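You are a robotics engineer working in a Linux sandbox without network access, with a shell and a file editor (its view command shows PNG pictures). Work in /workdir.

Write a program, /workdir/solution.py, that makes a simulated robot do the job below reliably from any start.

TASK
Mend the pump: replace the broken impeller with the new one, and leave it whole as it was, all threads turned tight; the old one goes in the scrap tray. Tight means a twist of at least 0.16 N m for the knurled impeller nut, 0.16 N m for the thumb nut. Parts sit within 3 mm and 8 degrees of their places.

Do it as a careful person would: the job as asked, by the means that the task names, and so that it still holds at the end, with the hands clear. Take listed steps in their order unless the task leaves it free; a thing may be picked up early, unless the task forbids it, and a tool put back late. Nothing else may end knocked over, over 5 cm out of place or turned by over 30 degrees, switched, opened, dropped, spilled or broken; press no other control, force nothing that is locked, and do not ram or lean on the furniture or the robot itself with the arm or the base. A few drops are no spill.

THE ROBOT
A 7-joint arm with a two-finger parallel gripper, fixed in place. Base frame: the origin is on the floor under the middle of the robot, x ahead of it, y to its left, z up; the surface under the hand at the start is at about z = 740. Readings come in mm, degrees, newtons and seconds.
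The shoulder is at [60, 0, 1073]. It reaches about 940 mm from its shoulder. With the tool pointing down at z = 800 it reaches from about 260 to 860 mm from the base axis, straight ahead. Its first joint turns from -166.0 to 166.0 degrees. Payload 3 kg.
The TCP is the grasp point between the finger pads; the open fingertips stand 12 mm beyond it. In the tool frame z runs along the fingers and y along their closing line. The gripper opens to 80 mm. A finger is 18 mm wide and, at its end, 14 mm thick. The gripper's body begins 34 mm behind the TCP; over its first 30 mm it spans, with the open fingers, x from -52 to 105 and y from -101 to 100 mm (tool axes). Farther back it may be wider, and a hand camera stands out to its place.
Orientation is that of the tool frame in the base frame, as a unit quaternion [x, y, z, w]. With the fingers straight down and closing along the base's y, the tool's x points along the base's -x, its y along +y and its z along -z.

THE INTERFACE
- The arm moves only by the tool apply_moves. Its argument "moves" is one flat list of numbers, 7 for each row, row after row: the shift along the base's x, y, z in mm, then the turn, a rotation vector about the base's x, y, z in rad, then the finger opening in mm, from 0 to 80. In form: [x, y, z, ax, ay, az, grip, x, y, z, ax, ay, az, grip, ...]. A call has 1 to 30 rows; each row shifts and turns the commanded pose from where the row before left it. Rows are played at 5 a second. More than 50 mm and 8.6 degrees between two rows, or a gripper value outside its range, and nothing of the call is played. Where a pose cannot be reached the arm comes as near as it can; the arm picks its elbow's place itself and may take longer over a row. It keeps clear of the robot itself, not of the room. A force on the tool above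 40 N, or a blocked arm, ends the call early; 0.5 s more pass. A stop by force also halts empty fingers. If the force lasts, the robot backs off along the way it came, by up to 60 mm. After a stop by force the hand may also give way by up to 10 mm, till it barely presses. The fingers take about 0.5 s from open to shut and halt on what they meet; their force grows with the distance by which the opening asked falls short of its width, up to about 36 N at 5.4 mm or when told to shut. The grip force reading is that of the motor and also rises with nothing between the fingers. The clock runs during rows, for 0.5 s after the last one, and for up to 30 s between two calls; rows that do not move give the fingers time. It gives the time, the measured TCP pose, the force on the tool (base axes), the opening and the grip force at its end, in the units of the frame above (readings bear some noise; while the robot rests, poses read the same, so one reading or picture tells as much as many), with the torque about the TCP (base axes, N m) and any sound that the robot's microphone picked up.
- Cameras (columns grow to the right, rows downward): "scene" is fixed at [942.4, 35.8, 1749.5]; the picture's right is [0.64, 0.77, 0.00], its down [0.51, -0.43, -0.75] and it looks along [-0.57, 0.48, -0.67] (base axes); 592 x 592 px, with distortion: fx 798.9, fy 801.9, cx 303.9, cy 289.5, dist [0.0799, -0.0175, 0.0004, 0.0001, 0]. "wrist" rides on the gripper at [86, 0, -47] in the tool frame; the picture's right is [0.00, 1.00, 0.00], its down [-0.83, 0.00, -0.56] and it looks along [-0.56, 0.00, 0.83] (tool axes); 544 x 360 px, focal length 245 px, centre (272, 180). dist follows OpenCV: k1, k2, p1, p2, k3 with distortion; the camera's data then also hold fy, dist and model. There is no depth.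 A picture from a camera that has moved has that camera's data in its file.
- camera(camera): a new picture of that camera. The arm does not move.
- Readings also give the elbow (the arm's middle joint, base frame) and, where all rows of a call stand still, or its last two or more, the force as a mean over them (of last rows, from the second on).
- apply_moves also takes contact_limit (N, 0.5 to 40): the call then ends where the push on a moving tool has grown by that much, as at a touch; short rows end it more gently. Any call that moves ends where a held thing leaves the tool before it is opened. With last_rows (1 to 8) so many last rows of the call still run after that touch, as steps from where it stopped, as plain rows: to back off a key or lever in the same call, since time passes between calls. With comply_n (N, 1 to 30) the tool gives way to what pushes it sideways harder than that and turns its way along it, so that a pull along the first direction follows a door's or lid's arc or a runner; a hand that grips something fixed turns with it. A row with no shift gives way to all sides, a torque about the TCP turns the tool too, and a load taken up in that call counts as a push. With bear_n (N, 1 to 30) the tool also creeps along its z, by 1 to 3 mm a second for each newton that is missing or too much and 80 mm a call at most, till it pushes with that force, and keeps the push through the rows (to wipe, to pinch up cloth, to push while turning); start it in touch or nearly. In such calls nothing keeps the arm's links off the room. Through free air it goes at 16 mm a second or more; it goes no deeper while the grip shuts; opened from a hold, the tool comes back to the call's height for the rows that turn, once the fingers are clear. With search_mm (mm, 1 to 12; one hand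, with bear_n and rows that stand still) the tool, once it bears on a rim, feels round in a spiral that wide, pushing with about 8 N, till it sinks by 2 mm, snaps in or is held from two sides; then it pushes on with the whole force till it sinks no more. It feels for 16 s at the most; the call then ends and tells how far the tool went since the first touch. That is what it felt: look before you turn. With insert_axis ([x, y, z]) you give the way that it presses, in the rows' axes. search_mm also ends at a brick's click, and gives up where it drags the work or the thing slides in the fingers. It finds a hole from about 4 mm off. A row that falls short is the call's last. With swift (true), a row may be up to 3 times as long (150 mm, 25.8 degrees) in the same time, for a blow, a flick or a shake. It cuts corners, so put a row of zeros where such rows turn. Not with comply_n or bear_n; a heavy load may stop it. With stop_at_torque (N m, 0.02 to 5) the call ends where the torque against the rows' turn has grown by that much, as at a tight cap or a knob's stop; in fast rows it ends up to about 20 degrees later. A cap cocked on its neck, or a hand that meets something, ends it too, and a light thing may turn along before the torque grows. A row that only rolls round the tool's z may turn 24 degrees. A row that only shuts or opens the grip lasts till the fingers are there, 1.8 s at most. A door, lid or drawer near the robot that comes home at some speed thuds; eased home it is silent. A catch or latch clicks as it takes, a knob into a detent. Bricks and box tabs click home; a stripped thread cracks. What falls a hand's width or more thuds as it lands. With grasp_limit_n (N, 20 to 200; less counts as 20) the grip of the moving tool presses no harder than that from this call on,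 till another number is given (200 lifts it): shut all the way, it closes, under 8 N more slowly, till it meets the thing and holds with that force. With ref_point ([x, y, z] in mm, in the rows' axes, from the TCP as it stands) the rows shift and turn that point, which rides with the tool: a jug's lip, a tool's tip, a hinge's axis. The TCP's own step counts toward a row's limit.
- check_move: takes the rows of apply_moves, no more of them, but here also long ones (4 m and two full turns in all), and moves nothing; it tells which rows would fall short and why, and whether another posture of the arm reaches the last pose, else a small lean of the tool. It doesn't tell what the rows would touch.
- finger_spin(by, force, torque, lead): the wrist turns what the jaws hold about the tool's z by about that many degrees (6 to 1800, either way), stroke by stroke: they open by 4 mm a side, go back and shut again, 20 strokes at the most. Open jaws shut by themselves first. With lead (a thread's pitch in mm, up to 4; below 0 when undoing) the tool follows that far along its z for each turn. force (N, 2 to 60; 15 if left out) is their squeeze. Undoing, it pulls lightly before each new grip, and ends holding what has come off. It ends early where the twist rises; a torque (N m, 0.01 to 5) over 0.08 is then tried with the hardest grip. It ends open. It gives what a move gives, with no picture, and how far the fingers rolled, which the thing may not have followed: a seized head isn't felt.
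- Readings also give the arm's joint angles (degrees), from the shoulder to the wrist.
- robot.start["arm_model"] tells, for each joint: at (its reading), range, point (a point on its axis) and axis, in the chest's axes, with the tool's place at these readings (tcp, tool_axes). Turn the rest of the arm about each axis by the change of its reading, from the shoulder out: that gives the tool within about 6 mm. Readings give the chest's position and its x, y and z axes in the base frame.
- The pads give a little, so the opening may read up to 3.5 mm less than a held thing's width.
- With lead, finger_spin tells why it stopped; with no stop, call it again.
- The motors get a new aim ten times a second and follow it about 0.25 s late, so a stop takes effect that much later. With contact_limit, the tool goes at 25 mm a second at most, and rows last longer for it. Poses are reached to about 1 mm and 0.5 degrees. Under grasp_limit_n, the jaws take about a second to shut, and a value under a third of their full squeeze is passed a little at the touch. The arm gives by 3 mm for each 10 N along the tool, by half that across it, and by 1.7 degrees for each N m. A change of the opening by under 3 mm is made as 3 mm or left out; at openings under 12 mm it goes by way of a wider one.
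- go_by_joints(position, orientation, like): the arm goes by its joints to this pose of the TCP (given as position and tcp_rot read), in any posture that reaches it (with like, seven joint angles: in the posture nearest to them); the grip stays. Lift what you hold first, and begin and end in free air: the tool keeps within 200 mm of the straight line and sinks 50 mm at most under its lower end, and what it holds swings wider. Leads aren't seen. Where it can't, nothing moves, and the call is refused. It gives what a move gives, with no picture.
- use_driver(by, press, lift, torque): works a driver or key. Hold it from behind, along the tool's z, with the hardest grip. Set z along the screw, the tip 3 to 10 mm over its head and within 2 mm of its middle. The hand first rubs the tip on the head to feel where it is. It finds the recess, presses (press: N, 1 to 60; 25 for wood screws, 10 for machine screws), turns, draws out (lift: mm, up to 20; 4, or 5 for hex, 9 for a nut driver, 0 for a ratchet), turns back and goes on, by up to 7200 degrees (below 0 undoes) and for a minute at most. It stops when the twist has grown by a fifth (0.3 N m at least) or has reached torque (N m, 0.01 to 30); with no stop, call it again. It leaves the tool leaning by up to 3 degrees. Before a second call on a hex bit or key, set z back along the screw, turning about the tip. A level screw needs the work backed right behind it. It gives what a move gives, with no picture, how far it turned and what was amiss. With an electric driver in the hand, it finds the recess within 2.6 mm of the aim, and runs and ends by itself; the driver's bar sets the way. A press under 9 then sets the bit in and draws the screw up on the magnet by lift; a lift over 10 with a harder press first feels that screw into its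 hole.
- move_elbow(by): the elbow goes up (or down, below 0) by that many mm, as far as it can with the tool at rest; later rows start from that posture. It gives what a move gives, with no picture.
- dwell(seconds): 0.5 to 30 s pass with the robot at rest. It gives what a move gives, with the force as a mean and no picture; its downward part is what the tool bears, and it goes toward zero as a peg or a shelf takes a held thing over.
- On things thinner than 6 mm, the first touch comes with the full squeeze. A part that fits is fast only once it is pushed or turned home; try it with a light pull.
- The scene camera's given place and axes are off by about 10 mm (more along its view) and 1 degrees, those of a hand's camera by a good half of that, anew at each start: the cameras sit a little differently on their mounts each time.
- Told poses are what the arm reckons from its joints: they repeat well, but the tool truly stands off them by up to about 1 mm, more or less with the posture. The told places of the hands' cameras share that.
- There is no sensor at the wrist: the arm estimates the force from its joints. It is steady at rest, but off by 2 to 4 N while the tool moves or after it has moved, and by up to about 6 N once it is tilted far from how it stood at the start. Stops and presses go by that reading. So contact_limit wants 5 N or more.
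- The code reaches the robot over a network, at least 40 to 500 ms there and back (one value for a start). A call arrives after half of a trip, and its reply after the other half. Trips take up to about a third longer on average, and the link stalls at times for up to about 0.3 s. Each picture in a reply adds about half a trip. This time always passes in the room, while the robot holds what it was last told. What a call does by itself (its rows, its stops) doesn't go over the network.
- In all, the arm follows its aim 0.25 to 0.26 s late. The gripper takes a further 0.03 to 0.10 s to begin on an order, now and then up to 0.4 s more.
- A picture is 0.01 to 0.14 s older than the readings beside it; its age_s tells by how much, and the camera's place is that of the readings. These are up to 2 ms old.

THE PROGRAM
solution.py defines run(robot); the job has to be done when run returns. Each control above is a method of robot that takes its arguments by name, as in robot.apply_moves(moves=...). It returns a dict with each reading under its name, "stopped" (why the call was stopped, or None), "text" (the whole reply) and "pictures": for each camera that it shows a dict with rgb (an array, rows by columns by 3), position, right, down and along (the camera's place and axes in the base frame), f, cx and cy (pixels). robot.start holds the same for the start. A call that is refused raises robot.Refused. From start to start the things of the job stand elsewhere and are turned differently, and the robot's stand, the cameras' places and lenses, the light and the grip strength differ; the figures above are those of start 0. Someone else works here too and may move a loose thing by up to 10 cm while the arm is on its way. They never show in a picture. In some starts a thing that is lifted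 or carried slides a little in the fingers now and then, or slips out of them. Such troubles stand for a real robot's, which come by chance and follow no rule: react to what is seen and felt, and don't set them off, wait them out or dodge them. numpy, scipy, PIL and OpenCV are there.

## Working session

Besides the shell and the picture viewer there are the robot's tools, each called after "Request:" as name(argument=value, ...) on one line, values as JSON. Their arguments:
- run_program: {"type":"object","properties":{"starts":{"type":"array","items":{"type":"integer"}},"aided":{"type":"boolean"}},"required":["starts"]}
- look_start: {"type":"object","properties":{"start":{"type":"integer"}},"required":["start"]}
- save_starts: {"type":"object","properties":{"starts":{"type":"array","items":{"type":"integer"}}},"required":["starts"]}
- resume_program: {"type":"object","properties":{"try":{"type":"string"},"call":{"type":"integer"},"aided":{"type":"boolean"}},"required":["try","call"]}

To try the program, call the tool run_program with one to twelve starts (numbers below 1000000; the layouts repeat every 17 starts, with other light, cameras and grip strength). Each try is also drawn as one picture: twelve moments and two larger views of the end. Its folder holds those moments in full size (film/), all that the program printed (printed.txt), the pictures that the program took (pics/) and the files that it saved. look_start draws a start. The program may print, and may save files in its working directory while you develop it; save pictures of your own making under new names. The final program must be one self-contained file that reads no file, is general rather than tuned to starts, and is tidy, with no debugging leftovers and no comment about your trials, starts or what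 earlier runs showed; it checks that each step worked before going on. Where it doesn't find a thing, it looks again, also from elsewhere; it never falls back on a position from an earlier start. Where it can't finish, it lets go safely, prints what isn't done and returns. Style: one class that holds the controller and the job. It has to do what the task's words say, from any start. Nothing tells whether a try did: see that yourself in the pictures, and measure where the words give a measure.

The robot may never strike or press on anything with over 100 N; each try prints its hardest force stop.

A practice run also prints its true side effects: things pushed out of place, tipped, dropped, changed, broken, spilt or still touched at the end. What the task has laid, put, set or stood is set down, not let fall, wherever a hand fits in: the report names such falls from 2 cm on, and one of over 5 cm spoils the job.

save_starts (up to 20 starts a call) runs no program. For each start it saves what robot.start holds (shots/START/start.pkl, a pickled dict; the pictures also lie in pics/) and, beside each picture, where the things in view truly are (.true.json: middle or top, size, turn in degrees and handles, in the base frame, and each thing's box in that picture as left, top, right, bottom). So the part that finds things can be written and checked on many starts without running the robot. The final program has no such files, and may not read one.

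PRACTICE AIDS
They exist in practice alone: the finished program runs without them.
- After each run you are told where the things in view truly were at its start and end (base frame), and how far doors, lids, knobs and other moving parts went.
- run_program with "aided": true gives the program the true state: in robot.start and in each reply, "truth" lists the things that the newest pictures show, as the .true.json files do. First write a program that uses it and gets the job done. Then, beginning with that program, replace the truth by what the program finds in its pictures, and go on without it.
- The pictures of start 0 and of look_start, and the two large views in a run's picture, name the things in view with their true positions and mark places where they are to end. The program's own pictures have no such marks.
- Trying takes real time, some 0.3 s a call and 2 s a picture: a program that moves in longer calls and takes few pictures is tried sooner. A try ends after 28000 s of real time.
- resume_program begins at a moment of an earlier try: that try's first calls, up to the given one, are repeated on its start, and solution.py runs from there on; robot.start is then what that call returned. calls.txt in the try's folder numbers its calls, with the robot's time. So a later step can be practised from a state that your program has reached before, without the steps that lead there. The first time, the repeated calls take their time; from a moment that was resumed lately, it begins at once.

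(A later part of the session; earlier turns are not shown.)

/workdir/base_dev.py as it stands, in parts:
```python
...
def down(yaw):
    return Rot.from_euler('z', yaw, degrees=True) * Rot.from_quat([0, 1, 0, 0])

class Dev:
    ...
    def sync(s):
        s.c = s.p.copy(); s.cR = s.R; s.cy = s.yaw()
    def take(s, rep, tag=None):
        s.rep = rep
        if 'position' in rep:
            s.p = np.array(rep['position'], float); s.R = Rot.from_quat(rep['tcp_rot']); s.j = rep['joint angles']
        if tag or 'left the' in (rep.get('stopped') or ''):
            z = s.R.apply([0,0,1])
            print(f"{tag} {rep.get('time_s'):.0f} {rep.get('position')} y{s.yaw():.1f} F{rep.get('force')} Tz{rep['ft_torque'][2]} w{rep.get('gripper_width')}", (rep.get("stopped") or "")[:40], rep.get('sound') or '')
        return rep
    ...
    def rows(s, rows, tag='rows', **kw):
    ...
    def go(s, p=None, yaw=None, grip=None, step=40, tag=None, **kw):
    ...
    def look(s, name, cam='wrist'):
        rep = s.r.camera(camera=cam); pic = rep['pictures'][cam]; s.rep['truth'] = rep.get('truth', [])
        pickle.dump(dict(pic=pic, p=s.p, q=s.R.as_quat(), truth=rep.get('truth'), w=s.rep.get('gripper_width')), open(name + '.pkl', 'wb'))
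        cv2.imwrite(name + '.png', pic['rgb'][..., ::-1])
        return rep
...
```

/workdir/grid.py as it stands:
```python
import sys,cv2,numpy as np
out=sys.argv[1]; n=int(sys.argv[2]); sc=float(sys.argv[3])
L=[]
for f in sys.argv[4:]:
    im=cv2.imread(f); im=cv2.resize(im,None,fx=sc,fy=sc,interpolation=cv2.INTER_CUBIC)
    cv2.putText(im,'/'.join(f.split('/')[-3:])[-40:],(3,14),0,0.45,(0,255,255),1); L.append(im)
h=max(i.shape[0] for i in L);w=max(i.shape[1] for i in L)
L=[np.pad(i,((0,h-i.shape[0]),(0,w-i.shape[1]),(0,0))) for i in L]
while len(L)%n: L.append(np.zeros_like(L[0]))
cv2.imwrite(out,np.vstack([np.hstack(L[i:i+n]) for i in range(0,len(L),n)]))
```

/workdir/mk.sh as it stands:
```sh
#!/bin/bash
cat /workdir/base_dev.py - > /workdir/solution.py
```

Request:
run_program(starts=[5])

```text
start 5: the program ran to its end; ended at 20 s after 18 calls; force stops 0; side effects: none; picture: runs/022_start5/film.png
truly, at the start (base frame, mm): new impeller middle [264.0, 509.0, 753.0], turned 27.0 degrees; suction plate middle [100.0, 615.0, 815.0], turned 0.0 degrees; strainer cage middle [100.0, 615.0, 831.0], turned 0.0 degrees; thumb nut middle [100.0, 669.0, 845.0], turned 0.0 degrees; thumb nut middle [53.0, 588.0, 845.0], turned 0.0 degrees; thumb nut middle [147.0, 588.0, 845.0], turned 0.0 degrees; scrap top [295.0, 667.0, 744.0], turned 25.0 degrees
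truly, at the end (base frame, mm): new impeller middle [264.0, 509.0, 753.0], turned 27.0 degrees; suction plate middle [100.0, 615.0, 815.0], turned 0.0 degrees; strainer cage middle [100.0, 615.0, 831.0], turned 0.0 degrees; thumb nut middle [100.0, 669.0, 845.0], turned 0.0 degrees; thumb nut middle [53.0, 588.0, 845.0], turned 0.0 degrees; thumb nut middle [147.0, 588.0, 845.0], turned 0.0 degrees; scrap top [295.0, 667.0, 744.0], turned 25.0 degrees
elb 1.1 [-168.8, 373.9, 1068.3] [54.6, -38.9, 59.2, 136.8, 35.1, 69.7, 93.4] [-93.9, -93.9, 1346.1] ['row 1']
elb 2.4 [-168.8, 373.9, 1068.3] [54.6, -38.9, 59.2, 136.8, 35.1, 69.7, 93.4] [-93.9, -93.9, 1346.1] ['row 1']
elb 3.6 [-168.8, 373.9, 1068.2] [54.6, -38.9, 59.2, 136.8, 35.1, 69.7, 93.4] [-93.9, -93.9, 1346.1] ['row 1']
SHORT  [0.0001, -0.0001, 1.0]]
swing 6.4 [-81.1, 412.5, 1068.3] [16.1, -81.1, 63.6, 132.7, 65.1, 102.7, 58.5] [-254.9, -14.1, 1158.0] ["row 3 (row 3: the arm would meet the robot's body; short by 19.0 mm and 0.0 degrees)"]
elb 7.7 [-81.2, 412.7, 1068.2] [16.2, -81.1, 63.6, 132.7, 65.0, 102.6, 58.6] [-254.9, -14.1, 1158.0] ['row 1']
refused it found no way there; nothing moved
SHORT 0]]
swing 9.8 [-61.5, 416.4, 1068.6] [7.3, -93.1, 60.3, 132.2, 71.4, 113.8, 51.9] [-263.9, 30.9, 1097.0] ["row 1 (row 1: the arm would meet the robot's body; short by 18.0 mm and 0.0 degrees)"]
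elb 11.1 [-61.5, 416.4, 1068.6] [7.3, -93.1, 60.3, 132.2, 71.3, 113.8, 52.0] [-263.9, 30.9, 1097.0] ['row 1']
refused it found no way there; nothing moved
SHORT 0]]
swing 12.7 [-61.5, 416.4, 1068.6] [7.3, -93.1, 60.3, 132.2, 71.3, 113.8, 52.0] [-263.9, 30.9, 1097.0] ["row 1 (row 1: the arm would meet the robot's body; short by 38.0 mm and 0.0 degrees)"]
elb 13.9 [-61.5, 416.4, 1068.6] [7.3, -93.1, 60.3, 132.2, 71.3, 113.8, 52.0] [-263.9, 30.9, 1097.0] ['row 1']
refused it found no way there; nothing moved
SHORT 0]]
swing 15.5 [-61.5, 416.4, 1068.6] [7.3, -93.1, 60.3, 132.2, 71.3, 113.8, 52.0] [-263.9, 30.9, 1097.0] ["row 1 (row 1: the arm would meet the robot's body; short by 38.0 mm and 0.0 degrees)"]
elb 16.7 [-61.5, 416.4, 1068.6] [7.3, -93.1, 60.3, 132.2, 71.3, 113.8, 52.0] [-263.9, 30.9, 1097.0] ['row 1']
refused it found no way there; nothing moved
SHORT 0]]
swing 18.3 [-61.5, 416.4, 1068.6] [7.3, -93.1, 60.3, 132.2, 71.3, 113.8, 52.0] [-263.9, 30.9, 1097.0] ["row 1 (row 1: the arm would meet the robot's body; short by 38.0 mm and 0.0 degrees)"]
elb 19.6 [-61.5, 416.4, 1068.6] [7.3, -93.1, 60.3, 132.2, 71.3, 113.8, 52.0] [-263.9, 30.9, 1097.0] ['row 1']
refused it found no way there; nothing moved
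```

```bash
cd /workdir; python3 - <<'E'
import pickle,numpy as np
def ray(pic,u,v): return np.array(pic['along'])+np.array(pic['right'])*(u-pic['cx'])/pic['f']+np.array(pic['down'])*(v-pic['cy'])/pic['f']
for n,u,v in (('c2',412,219),('c4',506,136)):
    pic=pickle.load(open(f'runs/019_start5/{n}.pkl','rb'))['pic']; r=ray(pic,u,v); o=np.array(pic['position']); print(o+r*(745-o[2])/r[2])
E
python3 grid.py v/a.png 3 1.0 shots/5/pics/000_wrist.png runs/019_start5/c2.png shots/10/pics/000_scene.png $(ls runs/022_start5/film/*.png | head -1) shots/11/pics/000_scene.png shots/1/pics/000_scene.png
```

```text
[-160.69886354  194.46718948  745.        ]
[-154.15051766  186.75393601  745.        ]
```

View /workdir/v/a.png

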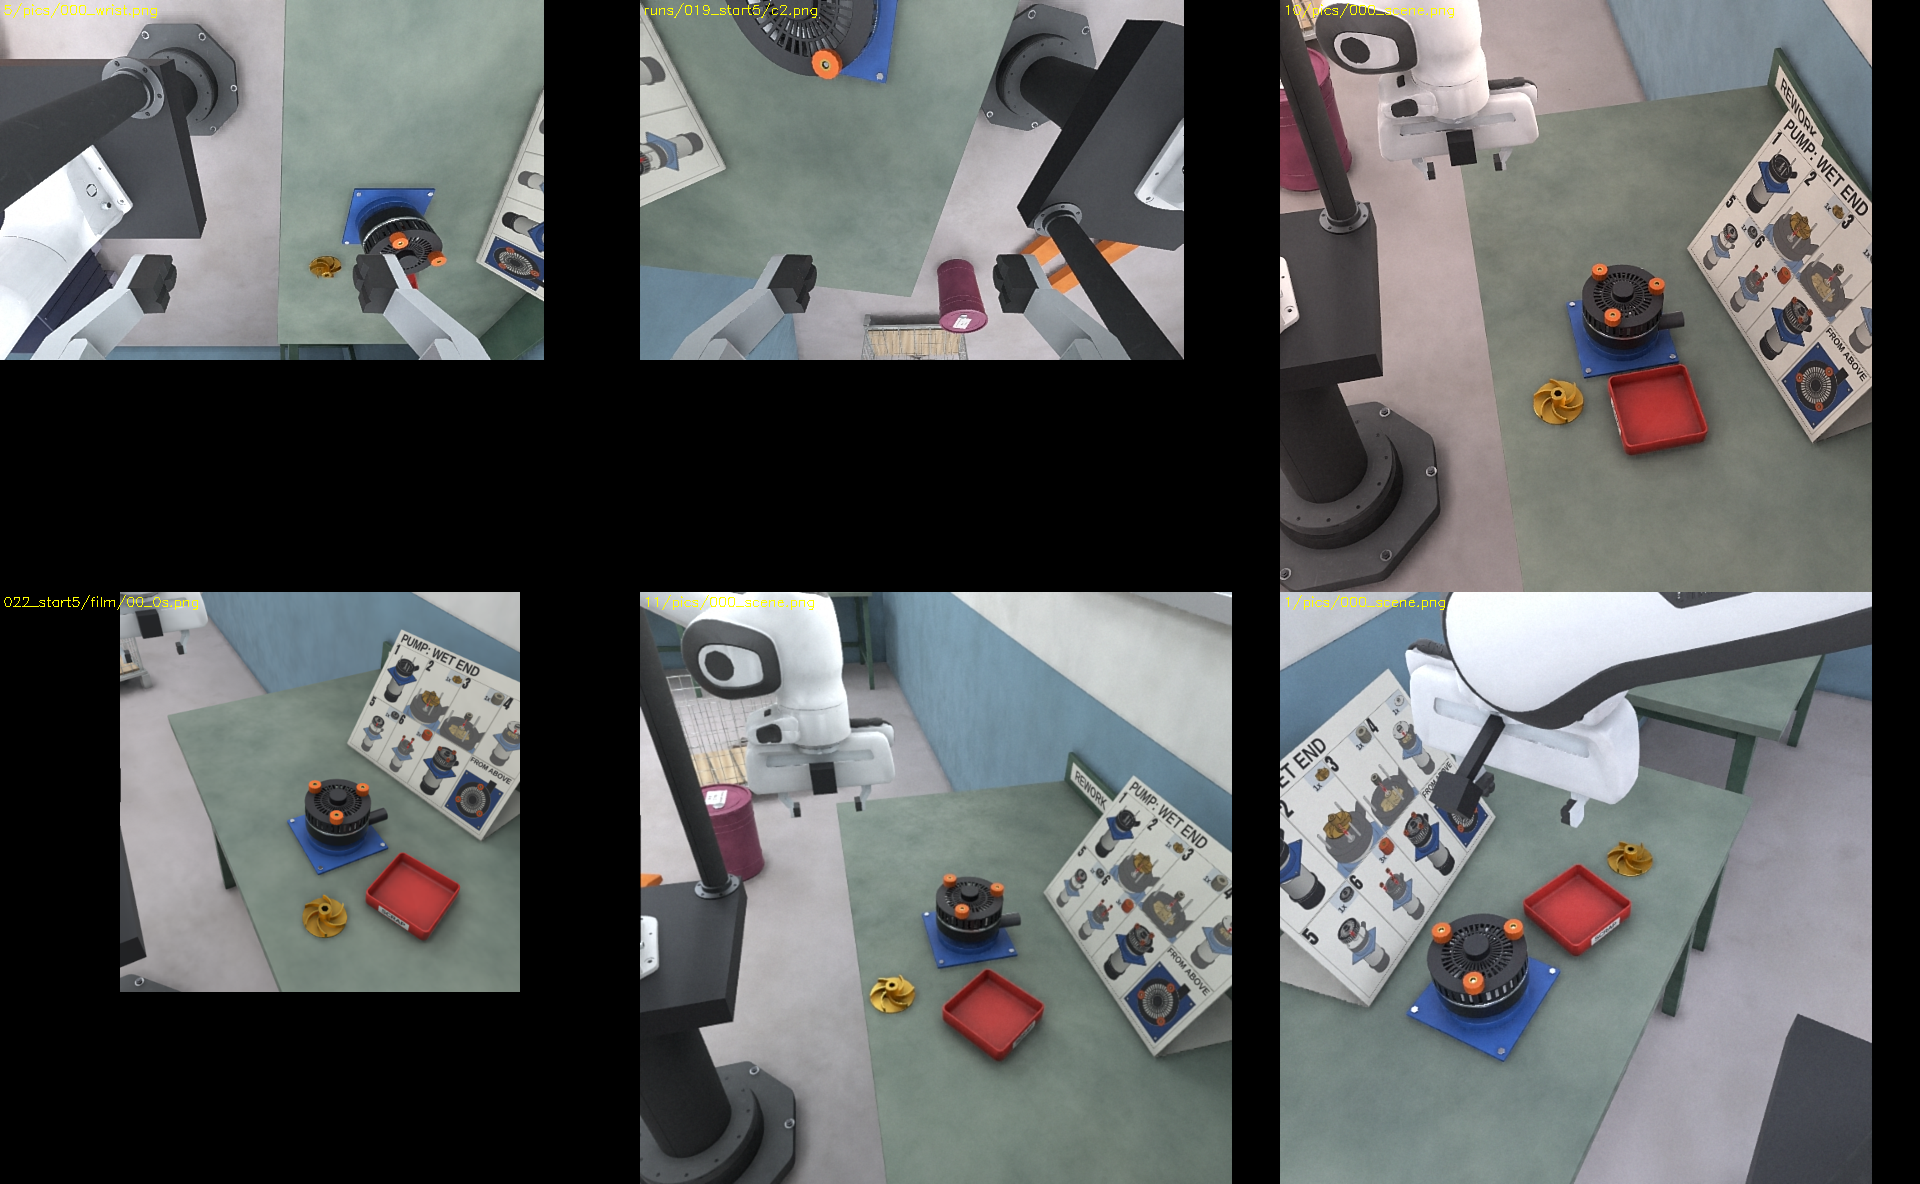

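```bash
cd /workdir; python3 - <<'E'
import pickle,numpy as np
def ray(pic,u,v): return np.array(pic['along'])+np.array(pic['right'])*(u-pic['cx'])/pic['f']+np.array(pic['down'])*(v-pic['cy'])/pic['f']
s=pickle.load(open('shots/5/start.pkl','rb')); print(np.array(s['arm_model']['point'])+[0,0,1073]); print(s['arm_model']['axis'])
# planes through the pole from several views
P=[]
def plane(pic,a,b):
    n=np.cross(ray(pic,*a),ray(pic,*b)); n/=np.linalg.norm(n); P.append((n,n@np.array(pic['position']))); print(n)
plane(s['pictures']['wrist'],(133,89),(0,160))
pic=pickle.load(open('runs/019_start5/c2.pkl','rb'))['pic']; plane(pic,(418,218),(525,358))
A=np.array([p[0] for p in P]); b=np.array([p[1] for p in P])
for z in (745,1000,1300): print(z,np.linalg.solve(A[:,:2],b-A[:,2]*z))
print(s['pictures']['wrist']['position'])
E
```

```text
[[  60.     0.  1073. ]
 [  60.     0.  1073. ]
 [ -65.6 -164.4 1311.9]
 [-103.9  -96.4 1338.5]
 [-166.   286.3 1275.4]
 [-166.   286.3 1275.4]
 [-168.8  374.1 1168.3]]
[[0.0, 0.0, 1.0], [-0.7947, 0.607, 0.0], [-0.3974, -0.5203, 0.7559], [-0.7916, -0.2223, -0.5692], [-0.0306, 0.9447, -0.3265], [-0.9995, -0.0324, -0.0001], [0.0001, -0.0012, -1.0]]
[-0.91445706 -0.40465721 -0.00456397]
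[-0.80571571  0.59164954  0.02780313]
745 [-164.06850641  173.75267481]
1000 [-161.5538866   165.19401204]
1300 [-158.59551036  155.12499703]
[-254.4  373.7 1116.2]
```

```bash
cd /workdir; ./mk.sh <<'E'

def run(robot):
    d = Dev(robot)
    def show(t, r): print(t, r['time_s'], r['position'], r['joint angles'], r['elbow'], [r[k] for k in r if 'reach' in k])
    P=np.array([100,615]); az=86
    q=P-60*np.array([np.cos(np.radians(az)),np.sin(np.radians(az))])
    def gbj(p,yaw,like):
        try:
            r=d.take(robot.go_by_joints(position=[float(v) for v in p], orientation=list(down(yaw).as_quat()), like=like)); d.sync(); show('gbj', r); return True
        except robot.Refused as e: print('refused', e)
    for i in range(4):
        show('up', d.go(d.c+[0,0,80]))
        if gbj([*q,1030],az-48,[az,10,0,110,0,60,48]): break
        r=d.take(robot.move_elbow(by=100)); d.sync(); show('elb', r)
        if gbj([*q,1030],az-48,[az,10,0,110,0,60,48]): break
    d.go([*P,905],100)
    for a in (100,110,118,126,134,126,110,86):
        a=np.radians(a); show('az', d.go([60+560*np.cos(a),560*np.sin(a),800 if a>1.9 else 905]))
E
```

```text
(no output)
```

Request:
run_program(starts=[5], aided=true)

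```text
start 5: the program ran to its end; ended at 30 s after 25 calls; force stops 0; side effects: none; picture: runs/023_start5/film.png
truly, at the start (base frame, mm): new impeller middle [264.0, 509.0, 753.0], turned 27.0 degrees; suction plate middle [100.0, 615.0, 815.0], turned 0.0 degrees; strainer cage middle [100.0, 615.0, 831.0], turned 0.0 degrees; thumb nut middle [100.0, 669.0, 845.0], turned 0.0 degrees; thumb nut middle [53.0, 588.0, 845.0], turned 0.0 degrees; thumb nut middle [147.0, 588.0, 845.0], turned 0.0 degrees; scrap top [295.0, 667.0, 744.0], turned 25.0 degrees
truly, at the end (base frame, mm): new impeller middle [264.0, 509.0, 753.0], turned 27.0 degrees; suction plate middle [100.0, 615.0, 815.0], turned 0.0 degrees; strainer cage middle [100.0, 615.0, 831.0], turned 0.0 degrees; thumb nut middle [100.0, 669.0, 845.0], turned 0.0 degrees; thumb nut middle [53.0, 588.0, 845.0], turned 0.0 degrees; thumb nut middle [147.0, 588.0, 845.0], turned 0.0 degrees; scrap top [295.0, 667.0, 744.0], turned 25.0 degrees; scrap tray middle [295.0, 667.0, 755.0], turned 25.0 degrees; leaflet middle [15.0, 922.0, 873.0], turned 12.0 degrees
up 1.2 [-168.0, 374.0, 1148.9] [53.3, -42.1, 53.3, 127.8, 32.9, 82.0, 93.1] [-98.0, -101.1, 1341.0] []
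refused it found no way there; nothing moved
elb 3.0 [-168.3, 374.0, 1148.4] [58.8, -37.7, 50.4, 128.3, 28.6, 79.4, 96.8] [-73.0, -96.9, 1354.9] ['row 1']
refused it found no way there; nothing moved
up 4.7 [-168.6, 374.1, 1228.2] [57.5, -36.6, 46.7, 116.9, 25.7, 90.0, 98.1] [-66.9, -87.9, 1359.9] []
refused it found no way there; nothing moved
elb 6.4 [-168.5, 374.1, 1228.1] [61.0, -34.5, 44.9, 117.1, 23.5, 89.0, 100.0] [-54.0, -85.9, 1367.0] ['row 1']
refused it found no way there; nothing moved
SHORT 0]]
up 9.3 [-168.7, 374.1, 1257.6] [14.5, -73.2, 47.0, 106.9, 56.1, 122.7, 70.6] [-232.0, -12.9, 1218.0] ["row 1 (row 1: the arm would meet the robot's body; short by 10.0 mm and 0.0 degrees)"]
refused it found no way there; nothing moved
elb 11.0 [-168.4, 373.9, 1258.1] [14.6, -73.0, 47.0, 106.9, 56.1, 122.7, 70.7] [-232.0, -13.0, 1219.0] ['row 1']
refused it found no way there; nothing moved
SHORT 0]]
up 12.6 [-168.4, 373.9, 1258.1] [14.6, -73.0, 47.0, 106.9, 56.1, 122.7, 70.7] [-232.0, -13.0, 1219.0] ["row 1 (row 1: the arm would meet the robot's body; short by 40.0 mm and 0.0 degrees)"]
refused it found no way there; nothing moved
elb 14.3 [-168.4, 373.9, 1258.1] [14.6, -73.0, 47.0, 106.9, 56.1, 122.7, 70.7] [-232.0, -13.0, 1219.0] ['row 1']
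refused it found no way there; nothing moved
SHORT 0.0, 1.0]]
az 19.1 [-38.0, 551.3, 905.3] [-7.4, -93.2, 83.6, 118.2, 89.7, 97.3, -4.9] [-243.1, 122.1, 1065.0] []
az 20.8 [-132.2, 526.6, 799.7] [1.2, -83.4, 101.4, 117.5, 89.2, 76.9, 5.0] [-257.0, 73.8, 1092.8] []
az 22.1 [-203.0, 494.2, 800.5] [9.2, -83.0, 101.6, 117.6, 88.9, 76.5, 13.1] [-264.0, 29.2, 1095.0] []
az 23.4 [-268.7, 453.2, 800.1] [17.0, -82.2, 102.0, 117.6, 88.3, 75.8, 21.0] [-264.9, -14.8, 1099.1] []
az 24.8 [-328.8, 403.6, 799.4] [24.8, -81.9, 102.2, 117.5, 88.1, 75.5, 29.0] [-260.0, -59.0, 1100.0] []
az 26.1 [-269.8, 453.1, 799.8] [16.9, -82.3, 101.9, 117.5, 88.7, 76.2, 20.8] [-265.1, -13.9, 1098.2] []
az 27.9 [-131.7, 526.1, 799.9] [1.1, -83.3, 101.4, 117.6, 89.3, 77.1, 4.7] [-257.0, 74.8, 1094.1] []
SHORT 0.0, 1.0]]
az 29.9 [-29.9, 540.8, 846.1] [-5.8, -90.2, 92.4, 121.0, 91.4, 88.2, -6.3] [-246.3, 114.0, 1068.3] ["row 4 (row 4: the arm would meet the robot's body; short by 33.0 mm and 0.0 degrees)"]
```

```bash
cd /workdir; python3 - <<'E'
import pickle,numpy as np, cv2
from scipy.spatial.transform import Rotation as Rot
s=pickle.load(open('shots/5/start.pkl','rb')); m=s['arm_model']
def fk(q):
    pts=np.array(m['point']+[m['tcp']],float); ax=np.array(m['axis'],float)
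    for i in range(7):
        R=Rot.from_rotvec(ax[i]/np.linalg.norm(ax[i])*np.radians(q[i]-m['at'][i]))
        pts[i+1:]=R.apply(pts[i+1:]-pts[i])+pts[i]; ax[i+1:]=R.apply(ax[i+1:]) if i<6 else ax[i+1:]
    return pts+[0,0,1073],ax
Q=dict(S=m['at'],F1=[54.6,-38.9,59.2,136.8,35.1,69.7,93.4],F2=[58.8,-37.7,50.4,128.3,28.6,79.4,96.8],F3=[61.0,-34.5,44.9,117.1,23.5,89.0,100.0],A=[-7.1,-83.0,69.7,123.1,72.7,102.9,19.8],B=[16.1,-81.1,63.6,132.7,65.1,102.7,58.5],C=[7.3,-93.1,60.3,132.2,71.4,113.8,51.9],D=[-5.8,-90.2,92.4,121.0,91.4,88.2,-6.3],E=[14.5,-73.2,47.0,106.9,56.1,122.7,70.6],G=[1.2,-83.4,101.4,117.5,89.2,76.9,5.0])
im=np.full((900,900,3),255,np.uint8); T=lambda p:(int(500+p[0]*1.1),int(700-p[1]*1.1))
for k,(n,q) in enumerate(Q.items()):
    p,ax=fk(q); print(n,np.round(p[[2,3,4,7]]).astype(int).tolist())
    e=p[4]-ax[4]*384; pl=[p[0],p[2],p[3],e,p[4],p[6]]
    c=tuple(int(v) for v in cv2.cvtColor(np.uint8([[[k*17,255,200]]]),cv2.COLOR_HSV2BGR)[0,0])
    for a,b in zip(pl,pl[1:]): cv2.line(im,T(a),T(b),c,2)
    cv2.putText(im,n,T(p[6]),0,.6,c,2)
cv2.circle(im,T((-160,175)),25,(0,0,0),2); cv2.imwrite('v/a.png',im)
E
```

```text
S [[-66, -164, 1312], [-104, -96, 1338], [-166, 286, 1275], [-169, 374, 1068]]
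F1 [[-55, -162, 1319], [-94, -94, 1345], [-164, 286, 1275], [-169, 374, 1068]]
F2 [[-40, -165, 1323], [-73, -97, 1355], [-158, 287, 1355], [-168, 374, 1148]]
F3 [[-27, -157, 1333], [-54, -86, 1366], [-153, 288, 1435], [-168, 374, 1228]]
A [[-251, 39, 1112], [-238, 115, 1140], [-42, 437, 1249], [18, 501, 1042]]
B [[-240, -87, 1122], [-255, -14, 1158], [-127, 338, 1276], [-81, 413, 1069]]
C [[-253, -40, 1056], [-264, 31, 1097], [-116, 347, 1276], [-62, 417, 1068]]
D [[-254, 32, 1072], [-246, 114, 1068], [-82, 471, 1053], [-30, 540, 846]]
E [[-233, -76, 1164], [-232, -13, 1218], [-199, 291, 1464], [-169, 374, 1257]]
G [[-254, -7, 1109], [-257, 74, 1093], [-170, 447, 1007], [-132, 526, 800]]
```

View /workdir/v/a.png

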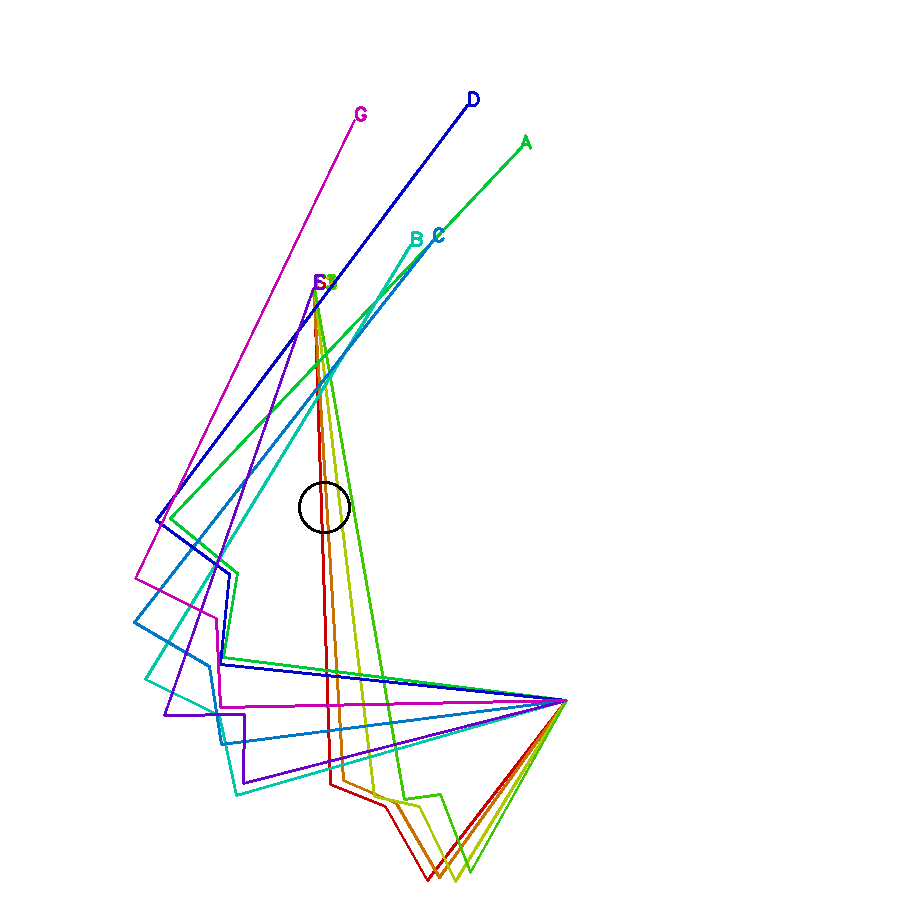

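```bash
cd /workdir; ./mk.sh <<'E'

def run(robot):
    d = Dev(robot)
    def tilt(deg):
        n=int(np.ceil(abs(deg)/8)); rv=d.cR.apply([0,1,0])*np.radians(deg)/n; cy=d.cy; d.rows([[0,0,0,*rv,80]]*n,'t'); d.cy=cy
    d.go([380,420,1250],200); d.look('a0')
    tilt(-45); d.look('a1'); tilt(-25); d.look('a2')
E
```

```text
(no output)
```

Request:
run_program(starts=[8], aided=true)

```text
start 8: the program ran to its end; ended at 9 s after 6 calls; force stops 0; side effects: none; picture: runs/024_start8/film.png
truly, at the start (base frame, mm): new impeller middle [257.0, 452.0, 753.0], turned 115.0 degrees; suction plate middle [50.0, 615.0, 815.0], turned 0.0 degrees; strainer cage middle [50.0, 615.0, 831.0], turned 0.0 degrees; thumb nut middle [50.0, 669.0, 845.0], turned 0.0 degrees; thumb nut middle [3.0, 588.0, 845.0], turned 0.0 degrees; thumb nut middle [97.0, 588.0, 845.0], turned 0.0 degrees; scrap top [245.0, 662.0, 744.0], turned -105.0 degrees; scrap tray middle [245.0, 662.0, 755.0], turned -105.0 degrees
truly, at the end (base frame, mm): new impeller middle [257.0, 452.0, 753.0], turned 115.0 degrees; suction plate middle [50.0, 615.0, 815.0], turned 0.0 degrees; strainer cage middle [50.0, 615.0, 831.0], turned 0.0 degrees; thumb nut middle [50.0, 669.0, 845.0], turned 0.0 degrees; thumb nut middle [3.0, 588.0, 845.0], turned 0.0 degrees; thumb nut middle [97.0, 588.0, 845.0], turned 0.0 degrees; scrap top [245.0, 662.0, 744.0], turned -105.0 degrees
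t 7 [379.6, 419.0, 1252.0] y200.4 F[-0.6, 1.8, 0.1] Tz0.3 w80.0  
t 9 [379.6, 419.6, 1250.6] y199.7 F[-0.9, 0.7, -1.7] Tz0.21 w80.0
```

Request:
save_starts(starts=[22,39,56,18,19,17])

```text
shots/22: start.pkl, pics/000_scene.true.json, pics/000_wrist.true.json
shots/39: start.pkl, pics/000_scene.true.json, pics/000_wrist.true.json
shots/56: start.pkl, pics/000_scene.true.json, pics/000_wrist.true.json
shots/18: start.pkl, pics/000_scene.true.json, pics/000_wrist.true.json
shots/19: start.pkl, pics/000_scene.true.json, pics/000_wrist.true.json
shots/17: start.pkl, pics/000_scene.true.json, pics/000_wrist.true.json
```

```bash
cd /workdir; python3 - <<'E'
import pickle,numpy as np
for i in (5,22,39,56,1,18,2,19,0,17):
    s=pickle.load(open(f'/workdir/shots/{i}/start.pkl','rb')); print(i,s['position'],s['joint angles'],s['pictures']['scene']['position'])
E
python3 grid.py v/a.png 3 1.0 runs/024_start8/a?.png
```

```text
5 [-168.8, 373.9, 1068.2] [52.6, -40.9, 60.4, 136.6, 37.0, 71.0, 91.9] [ 678.2  293.  1442. ]
22 [237.7, 359.5, 1070.7] [62.6, -25.5, 1.0, 144.8, 0.5, 60.8, 63.4] [ 667.1  467.3 1523.8]
39 [195.9, 439.3, 1084.9] [72.5, -15.7, 0.3, 133.7, 0.1, 62.0, 72.7] [ 826.1  534.2 1336.3]
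56 [-177.9, 485.7, 1042.5] [114.6, 0.5, 1.5, 122.4, 0.0, 57.1, 116.1] [ 611.4  438.1 1556.3]
1 [4.6, 521.3, 1120.4] [25.2, -15.6, 65.5, 117.6, 15.2, 69.6, 84.5] [-355.3  282.5 1460.8]
18 [-91.4, 423.2, 1073.8] [85.0, -18.4, 23.2, 136.4, 8.2, 60.8, 103.1] [ 557.1  308.6 1554.2]
2 [-63.7, 426.3, 1123.1] [74.3, -23.0, 28.4, 131.9, 11.5, 69.1, 96.5] [ 697.2  232.1 1367.3]
19 [-64.0, 481.1, 1104.5] [44.9, -18.4, 54.8, 124.6, 16.2, 67.1, 91.7] [1087.4  402.  1560.9]
0 [132.9, 527.7, 1085.0] [79.8, -3.2, 2.3, 120.3, 0.2, 62.8, 81.9] [ 942.4   35.8 1749.5]
17 [-9.9, 470.9, 1053.1] [52.4, -15.5, 44.0, 133.6, 12.7, 58.2, 88.6] [ 827.3  -87.8 1654. ]
```

View /workdir/v/a.png

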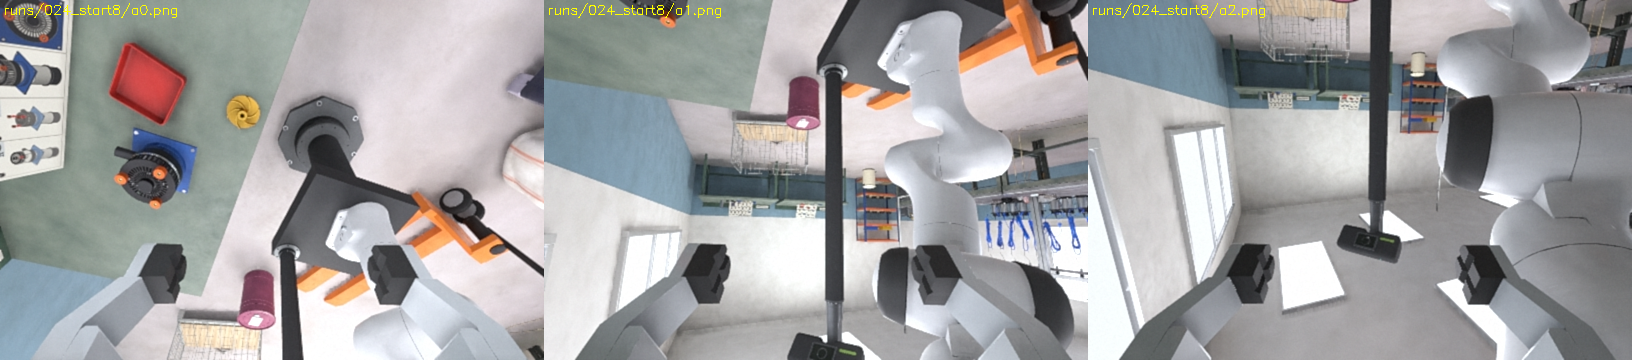

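Request:
save_starts(starts=[20,21,23,24,25,26,27,28,29,30,31,32,33,34,35,36,37,38,40,41])

```text
shots/20: start.pkl, pics/000_scene.true.json, pics/000_wrist.true.json
shots/21: start.pkl, pics/000_scene.true.json, pics/000_wrist.true.json
shots/23: start.pkl, pics/000_scene.true.json, pics/000_wrist.true.json
shots/24: start.pkl, pics/000_scene.true.json, pics/000_wrist.true.json
shots/25: start.pkl, pics/000_scene.true.json, pics/000_wrist.true.json
shots/26: start.pkl, pics/000_scene.true.json, pics/000_wrist.true.json
shots/27: start.pkl, pics/000_scene.true.json, pics/000_wrist.true.json
shots/28: start.pkl, pics/000_scene.true.json, pics/000_wrist.true.json
shots/29: start.pkl, pics/000_scene.true.json, pics/000_wrist.true.json
shots/30: start.pkl, pics/000_scene.true.json, pics/000_wrist.true.json
shots/31: start.pkl, pics/000_scene.true.json, pics/000_wrist.true.json
shots/32: start.pkl, pics/000_scene.true.json, pics/000_wrist.true.json
shots/33: start.pkl, pics/000_scene.true.json, pics/000_wrist.true.json
shots/34: start.pkl, pics/000_scene.true.json, pics/000_wrist.true.json
shots/35: start.pkl, pics/000_scene.true.json, pics/000_wrist.true.json
shots/36: start.pkl, pics/000_scene.true.json, pics/000_wrist.true.json
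shots/37: start.pkl, pics/000_scene.true.json, pics/000_wrist.true.json
shots/38: start.pkl, pics/000_scene.true.json, pics/000_wrist.true.json
shots/40: start.pkl, pics/000_scene.true.json, pics/000_wrist.true.json
shots/41: start.pkl, pics/000_scene.true.json, pics/000_wrist.true.json
```

Request:
save_starts(starts=[42,43,44,45,46,47,48,49,50,51,52,53,54,55,57,58,59,69,70,73])

```text
shots/42: start.pkl, pics/000_scene.true.json, pics/000_wrist.true.json
shots/43: start.pkl, pics/000_scene.true.json, pics/000_wrist.true.json
shots/44: start.pkl, pics/000_scene.true.json, pics/000_wrist.true.json
shots/45: start.pkl, pics/000_scene.true.json, pics/000_wrist.true.json
shots/46: start.pkl, pics/000_scene.true.json, pics/000_wrist.true.json
shots/47: start.pkl, pics/000_scene.true.json, pics/000_wrist.true.json
shots/48: start.pkl, pics/000_scene.true.json, pics/000_wrist.true.json
shots/49: start.pkl, pics/000_scene.true.json, pics/000_wrist.true.json
shots/50: start.pkl, pics/000_scene.true.json, pics/000_wrist.true.json
shots/51: start.pkl, pics/000_scene.true.json, pics/000_wrist.true.json
shots/52: start.pkl, pics/000_scene.true.json, pics/000_wrist.true.json
shots/53: start.pkl, pics/000_scene.true.json, pics/000_wrist.true.json
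shots/54: start.pkl, pics/000_scene.true.json, pics/000_wrist.true.json
shots/55: start.pkl, pics/000_scene.true.json, pics/000_wrist.true.json
shots/57: start.pkl, pics/000_scene.true.json, pics/000_wrist.true.json
shots/58: start.pkl, pics/000_scene.true.json, pics/000_wrist.true.json
shots/59: start.pkl, pics/000_scene.true.json, pics/000_wrist.true.json
shots/69: start.pkl, pics/000_scene.true.json, pics/000_wrist.true.json
shots/70: start.pkl, pics/000_scene.true.json, pics/000_wrist.true.json
shots/73: start.pkl, pics/000_scene.true.json, pics/000_wrist.true.json
```

```bash
cd /workdir; python3 - <<'E'
import pickle,numpy as np,os
def ray(pic,u,v): return np.array(pic['along'])+np.array(pic['right'])*(u-pic['cx'])/pic['f']+np.array(pic['down'])*(v-pic['cy'])/pic['f']
for n,pts in (('a2',[(280,245),(289,205),(250,235),(313,250)]),('a1',[(289,72),(290,300),(282,350)])):
    pic=pickle.load(open(f'runs/024_start8/{n}.pkl','rb'))['pic']; o=np.array(pic['position'])
    for u,v in pts:
        r=ray(pic,u,v); t=(np.array([-160,185])-o[:2])@r[:2]/(r[:2]@r[:2]); print(n,np.round(o+t*r))
out=[]
for i in sorted(map(int,os.listdir('shots'))):
    s=pickle.load(open(f'shots/{i}/start.pkl','rb')); m=s['arm_model']; e=np.array(m['point'][3][:2]); w=np.array(m['point'][4][:2]); d=(w-e)/np.linalg.norm(w-e); p=np.array([-160,185])-e
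    side=d[0]*p[1]-d[1]*p[0]
    if side<150: print(i,round(side),s['position'],s['joint angles'])
print(len(os.listdir('shots')))
E
```

```text
a2 [-164.  195. 1555.]
a2 [-154.  172. 1428.]
a2 [-185.  281. 1516.]
a2 [-116.  110. 1562.]
a1 [-154.  171.  754.]
a1 [-156.  175. 1409.]
a1 [-164.  194. 1526.]
1 146 [4.6, 521.3, 1120.4] [25.2, -15.6, 65.5, 117.6, 15.2, 69.6, 84.5]
2 129 [-63.7, 426.3, 1123.1] [74.3, -23.0, 28.4, 131.9, 11.5, 69.1, 96.5]
5 10 [-168.8, 373.9, 1068.2] [52.6, -40.9, 60.4, 136.6, 37.0, 71.0, 91.9]
18 125 [-91.4, 423.2, 1073.8] [85.0, -18.4, 23.2, 136.4, 8.2, 60.8, 103.1]
19 117 [-64.0, 481.1, 1104.5] [44.9, -18.4, 54.8, 124.6, 16.2, 67.1, 91.7]
21 135 [-16.3, 417.8, 1104.4] [60.2, -28.6, 35.6, 136.9, 17.6, 68.0, 85.6]
30 122 [-124.4, 469.1, 1103.1] [81.9, -10.1, 28.1, 123.9, 5.2, 65.0, 107.4]
35 111 [-161.7, 452.3, 1053.5] [100.5, -6.6, 15.3, 128.6, 2.0, 57.7, 114.6]
41 131 [-76.4, 369.9, 1057.7] [97.7, -26.7, 11.8, 147.3, 6.3, 59.0, 105.1]
45 8 [-173.1, 372.3, 1069.2] [52.9, -41.1, 60.5, 136.3, 37.3, 71.3, 92.2]
46 128 [-71.6, 404.5, 1059.6] [82.6, -22.4, 24.1, 141.9, 10.4, 59.1, 99.7]
49 132 [-31.1, 382.2, 1086.3] [70.6, -32.4, 29.5, 144.0, 16.9, 65.8, 89.1]
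51 111 [-32.6, 480.4, 1129.9] [35.9, -24.8, 57.1, 122.7, 21.8, 72.5, 83.7]
52 23 [-179.4, 369.3, 1137.1] [63.7, -34.9, 49.2, 129.7, 26.4, 76.4, 100.3]
53 130 [-35.0, 409.4, 1038.6] [63.7, -25.1, 37.9, 144.2, 18.0, 57.3, 88.8]
56 116 [-177.9, 485.7, 1042.5] [114.6, 0.5, 1.5, 122.4, 0.0, 57.1, 116.1]
57 25 [-162.1, 370.1, 1078.2] [58.6, -37.5, 54.9, 137.3, 32.1, 69.7, 94.9]
73 112 [-154.1, 460.4, 1132.1] [95.0, -9.7, 18.8, 119.9, 3.3, 69.3, 112.3]
63
```

```bash
cd /workdir; ./mk.sh <<'E'

def run(robot):
    d = Dev(robot); m=robot.start['arm_model']; chest=np.array(robot.start['chest position'])
    def show(t, r): print(t, r['time_s'], r['position'], r['joint angles'], [r[k] for k in r if 'reach' in k])
    def fk(q):
        p=np.array(m['tcp'],float); R=Rot.from_matrix(np.array(m['tool_axes']).T)
        for i in range(6,-1,-1):
            a=np.array(m['axis'][i],float); T=Rot.from_rotvec(a/np.linalg.norm(a)*np.radians(q[i]-m['at'][i]))
            p=T.apply(p-m['point'][i])+m['point'][i]; R=T*R
        return p+chest,R
    def gbj(q):
        p,R=fk(q)
        try:
            r=d.take(robot.go_by_joints(position=[float(v) for v in p], orientation=list(R.as_quat()), like=[float(v) for v in q])); d.sync(); show('gbj', r); return True
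        except robot.Refused as e: print('refused', np.round(q), np.round(p))
    az=80; goal=np.array([az,0,0,110,0,70,48.])
    if gbj(goal): return
    q0=np.array(d.j)
    q1=q0+[40,0,0,0,0,0,0]
    q2=np.array([q1[0],-20,q0[2],20,0,20,q0[6]])
    q3=np.array([az-20,-20,0,20,0,20,48])
    for q in (q1,q2,q3,goal):
        a=np.array(d.j); n=int(np.ceil(np.abs(q-a).max()/45))
        for k in range(1,n+1): gbj(a+(q-a)*k/n)
E
```

```text
(no output)
```

Request:
run_program(starts=[5,52,57], aided=true)

```text
start 5: the program ran to its end; ended at 19 s after 9 calls; force stops 0; side effects: none; picture: runs/028_start5/film.png
truly, at the start (base frame, mm): new impeller middle [264.0, 509.0, 753.0], turned 27.0 degrees; suction plate middle [100.0, 615.0, 815.0], turned 0.0 degrees; strainer cage middle [100.0, 615.0, 831.0], turned 0.0 degrees; thumb nut middle [100.0, 669.0, 845.0], turned 0.0 degrees; thumb nut middle [53.0, 588.0, 845.0], turned 0.0 degrees; thumb nut middle [147.0, 588.0, 845.0], turned 0.0 degrees; scrap top [295.0, 667.0, 744.0], turned 25.0 degrees
truly, at the end (base frame, mm): new impeller middle [264.0, 509.0, 753.0], turned 27.0 degrees; suction plate middle [100.0, 615.0, 815.0], turned 0.0 degrees; strainer cage middle [100.0, 615.0, 831.0], turned 0.0 degrees; thumb nut middle [100.0, 669.0, 845.0], turned 0.0 degrees; thumb nut middle [53.0, 588.0, 845.0], turned 0.0 degrees; thumb nut middle [147.0, 588.0, 845.0], turned 0.0 degrees; scrap top [295.0, 667.0, 744.0], turned 25.0 degrees; scrap tray middle [295.0, 667.0, 755.0], turned 25.0 degrees
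refused [ 80.   0.   0. 110.   0.  70.  48.] [ 157.  551. 1128.]
gbj 2.5 [-355.8, 139.0, 1068.3] [92.6, -41.1, 60.5, 136.6, 37.3, 71.0, 91.6] []
gbj 4.8 [-534.7, 82.6, 1408.5] [95.1, -31.8, 59.9, 97.9, 21.3, 53.2, 93.8] []
gbj 7.2 [-450.3, -72.8, 1780.7] [90.6, -28.3, 60.1, 58.5, 15.8, 37.5, 90.3] []
gbj 9.4 [-105.1, -228.7, 1971.6] [90.5, -20.9, 57.4, 19.5, 7.1, 20.6, 89.7] []
gbj 11.4 [-72.8, -126.5, 1997.3] [81.2, -19.9, 31.7, 20.7, -7.8, 19.9, 71.7] []
gbj 13.5 [-2.6, -109.0, 2007.1] [71.2, -20.9, 5.0, 21.8, -21.0, 19.5, 53.5] []
gbj 15.8 [175.2, 498.6, 1736.3] [75.4, -10.5, 2.7, 66.0, -10.7, 44.6, 51.0] []
gbj 18.3 [156.9, 550.5, 1127.7] [70.5, -0.2, 9.5, 110.3, 0.0, 69.7, 48.0] []

start 52: the program ran to its end; ended at 14 s after 9 calls; force stops 0; side effects: none; picture: runs/028_start52/film.png
truly, at the start (base frame, mm): new impeller middle [336.0, 539.0, 753.0], turned -78.0 degrees; suction plate middle [0.0, 615.0, 815.0], turned 0.0 degrees; strainer cage middle [0.0, 615.0, 831.0], turned 0.0 degrees; thumb nut middle [0.0, 669.0, 845.0], turned 0.0 degrees; thumb nut middle [-47.0, 588.0, 845.0], turned 0.0 degrees; thumb nut middle [47.0, 588.0, 845.0], turned 0.0 degrees; scrap top [186.0, 565.0, 744.0], turned -19.0 degrees
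truly, at the end (base frame, mm): new impeller middle [336.0, 539.0, 753.0], turned -78.0 degrees; suction plate middle [0.0, 615.0, 815.0], turned 0.0 degrees; strainer cage middle [0.0, 615.0, 831.0], turned 0.0 degrees; thumb nut middle [0.0, 669.0, 845.0], turned 0.0 degrees; thumb nut middle [-47.0, 588.0, 845.0], turned 0.0 degrees; thumb nut middle [47.0, 588.0, 845.0], turned 0.0 degrees; scrap top [186.0, 565.0, 744.0], turned -19.0 degrees; scrap tray middle [186.0, 565.0, 755.0], turned -19.0 degrees; leaflet middle [103.0, 870.0, 873.0], turned 8.0 degrees
refused [ 80.   0.   0. 110.   0.  70.  48.] [ 157.  551. 1128.]
refused [104. -35.  49. 130.  26.  76. 100.] [-361.  128. 1137.]
refused [ 77. -30.  49.  93.  18.  58. 100.] [-394.  330. 1483.]
gbj 3.2 [-379.1, 47.4, 1831.3] [87.3, -26.3, 49.4, 56.1, 12.5, 39.2, 99.1] []
gbj 5.8 [-44.2, -221.0, 1982.9] [101.2, -21.1, 45.8, 20.3, 7.6, 19.6, 98.1] []
gbj 8.1 [-41.4, -133.1, 2000.5] [86.5, -20.1, 25.7, 21.0, -7.5, 19.3, 76.0] []
gbj 9.6 [-2.7, -108.6, 2006.4] [71.7, -20.0, 6.0, 20.0, -22.5, 20.7, 53.2] []
gbj 11.6 [170.4, 500.8, 1737.2] [75.5, -10.0, 3.3, 65.1, -11.2, 45.1, 50.7] []
gbj 13.7 [157.3, 550.7, 1128.4] [78.1, -0.1, 1.8, 110.2, -0.1, 69.9, 47.8] []

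start 57: the program ran to its end; ended at 17 s after 10 calls; force stops 0; side effects: none; picture: runs/028_start57/film.png
truly, at the start (base frame, mm): new impeller middle [124.0, 760.0, 753.0], turned 17.0 degrees; suction plate middle [50.0, 615.0, 815.0], turned 0.0 degrees; strainer cage middle [50.0, 615.0, 831.0], turned 0.0 degrees; thumb nut middle [50.0, 669.0, 845.0], turned 0.0 degrees; thumb nut middle [3.0, 588.0, 845.0], turned 0.0 degrees; thumb nut middle [97.0, 588.0, 845.0], turned 0.0 degrees; scrap top [292.0, 619.0, 744.0], turned 121.0 degrees
truly, at the end (base frame, mm): new impeller middle [124.0, 760.0, 753.0], turned 17.0 degrees; suction plate middle [50.0, 615.0, 815.0], turned 0.0 degrees; strainer cage middle [50.0, 615.0, 831.0], turned 0.0 degrees; thumb nut middle [50.0, 669.0, 845.0], turned 0.0 degrees; thumb nut middle [3.0, 588.0, 845.0], turned 0.0 degrees; thumb nut middle [97.0, 588.0, 845.0], turned 0.0 degrees; scrap top [292.0, 619.0, 744.0], turned 121.0 degrees; scrap tray middle [292.0, 619.0, 755.0], turned 121.0 degrees
refused [ 80.   0.   0. 110.   0.  70.  48.] [ 157.  551. 1128.]
gbj 2.1 [-348.2, 141.0, 1077.9] [98.0, -38.3, 55.4, 137.5, 32.8, 69.7, 94.4] []
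gbj 4.0 [-518.3, 91.9, 1430.3] [96.9, -33.1, 55.7, 98.1, 23.4, 53.8, 93.5] []
gbj 6.0 [-419.7, -63.5, 1801.5] [97.0, -27.1, 54.6, 59.1, 13.9, 36.9, 93.2] []
gbj 8.1 [-72.2, -228.0, 1976.6] [94.6, -20.6, 52.8, 18.5, 8.0, 20.9, 92.8] []
gbj 9.8 [-58.2, -132.8, 1997.0] [80.9, -18.8, 31.4, 17.7, -7.3, 21.3, 73.2] []
gbj 11.5 [-2.6, -108.5, 2006.4] [71.0, -19.9, 5.6, 19.9, -21.0, 20.4, 52.9] []
gbj 13.2 [134.0, 335.9, 1900.1] [70.2, -13.8, 5.9, 51.0, -11.9, 35.9, 50.8] []
gbj 14.9 [189.5, 593.8, 1532.3] [76.5, -6.8, 2.3, 80.4, -7.2, 53.1, 49.8] []
gbj 16.6 [156.9, 550.4, 1127.2] [72.9, -0.2, 7.2, 110.4, -0.2, 69.7, 48.1] []
```

```bash
cd /workdir; cat > zoom.py <<'E'
import sys,cv2,numpy as np
out=[]
for a in sys.argv[2:]:
    f,u,v,h=a.split(','); u,v,h=int(u),int(v),int(h); im=cv2.copyMakeBorder(cv2.imread(f),200,200,200,200,0)
    out.append(cv2.resize(im[v+200-h:v+200+h,u+200-h:u+200+h],(400,400),interpolation=cv2.INTER_CUBIC))
while len(out)%4: out.append(np.zeros_like(out[0]))
cv2.imwrite(sys.argv[1],np.vstack([np.hstack(out[i:i+4]) for i in range(0,len(out),4)]))
E
python3 zoom.py v/a.png runs/019_start10/c4.png,216,107,45 runs/019_start10/c4.png,366,202,35 runs/018_start0/p904.png,192,167,45 runs/018_start0/h911.png,282,305,50 runs/016_start0/p639.png,278,226,35 runs/016_start0/h646.png,282,305,50 runs/008_start0/a2.png,286,237,30 runs/011_start0/a7.png,280,200,80 runs/013_start0/h592.png,282,290,70 runs/018_start0/h824.png,282,290,80 runs/018_start0/p874.png,282,210,70 runs/011_start0/a5.png,280,230,50
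```

```text
(no output)
```

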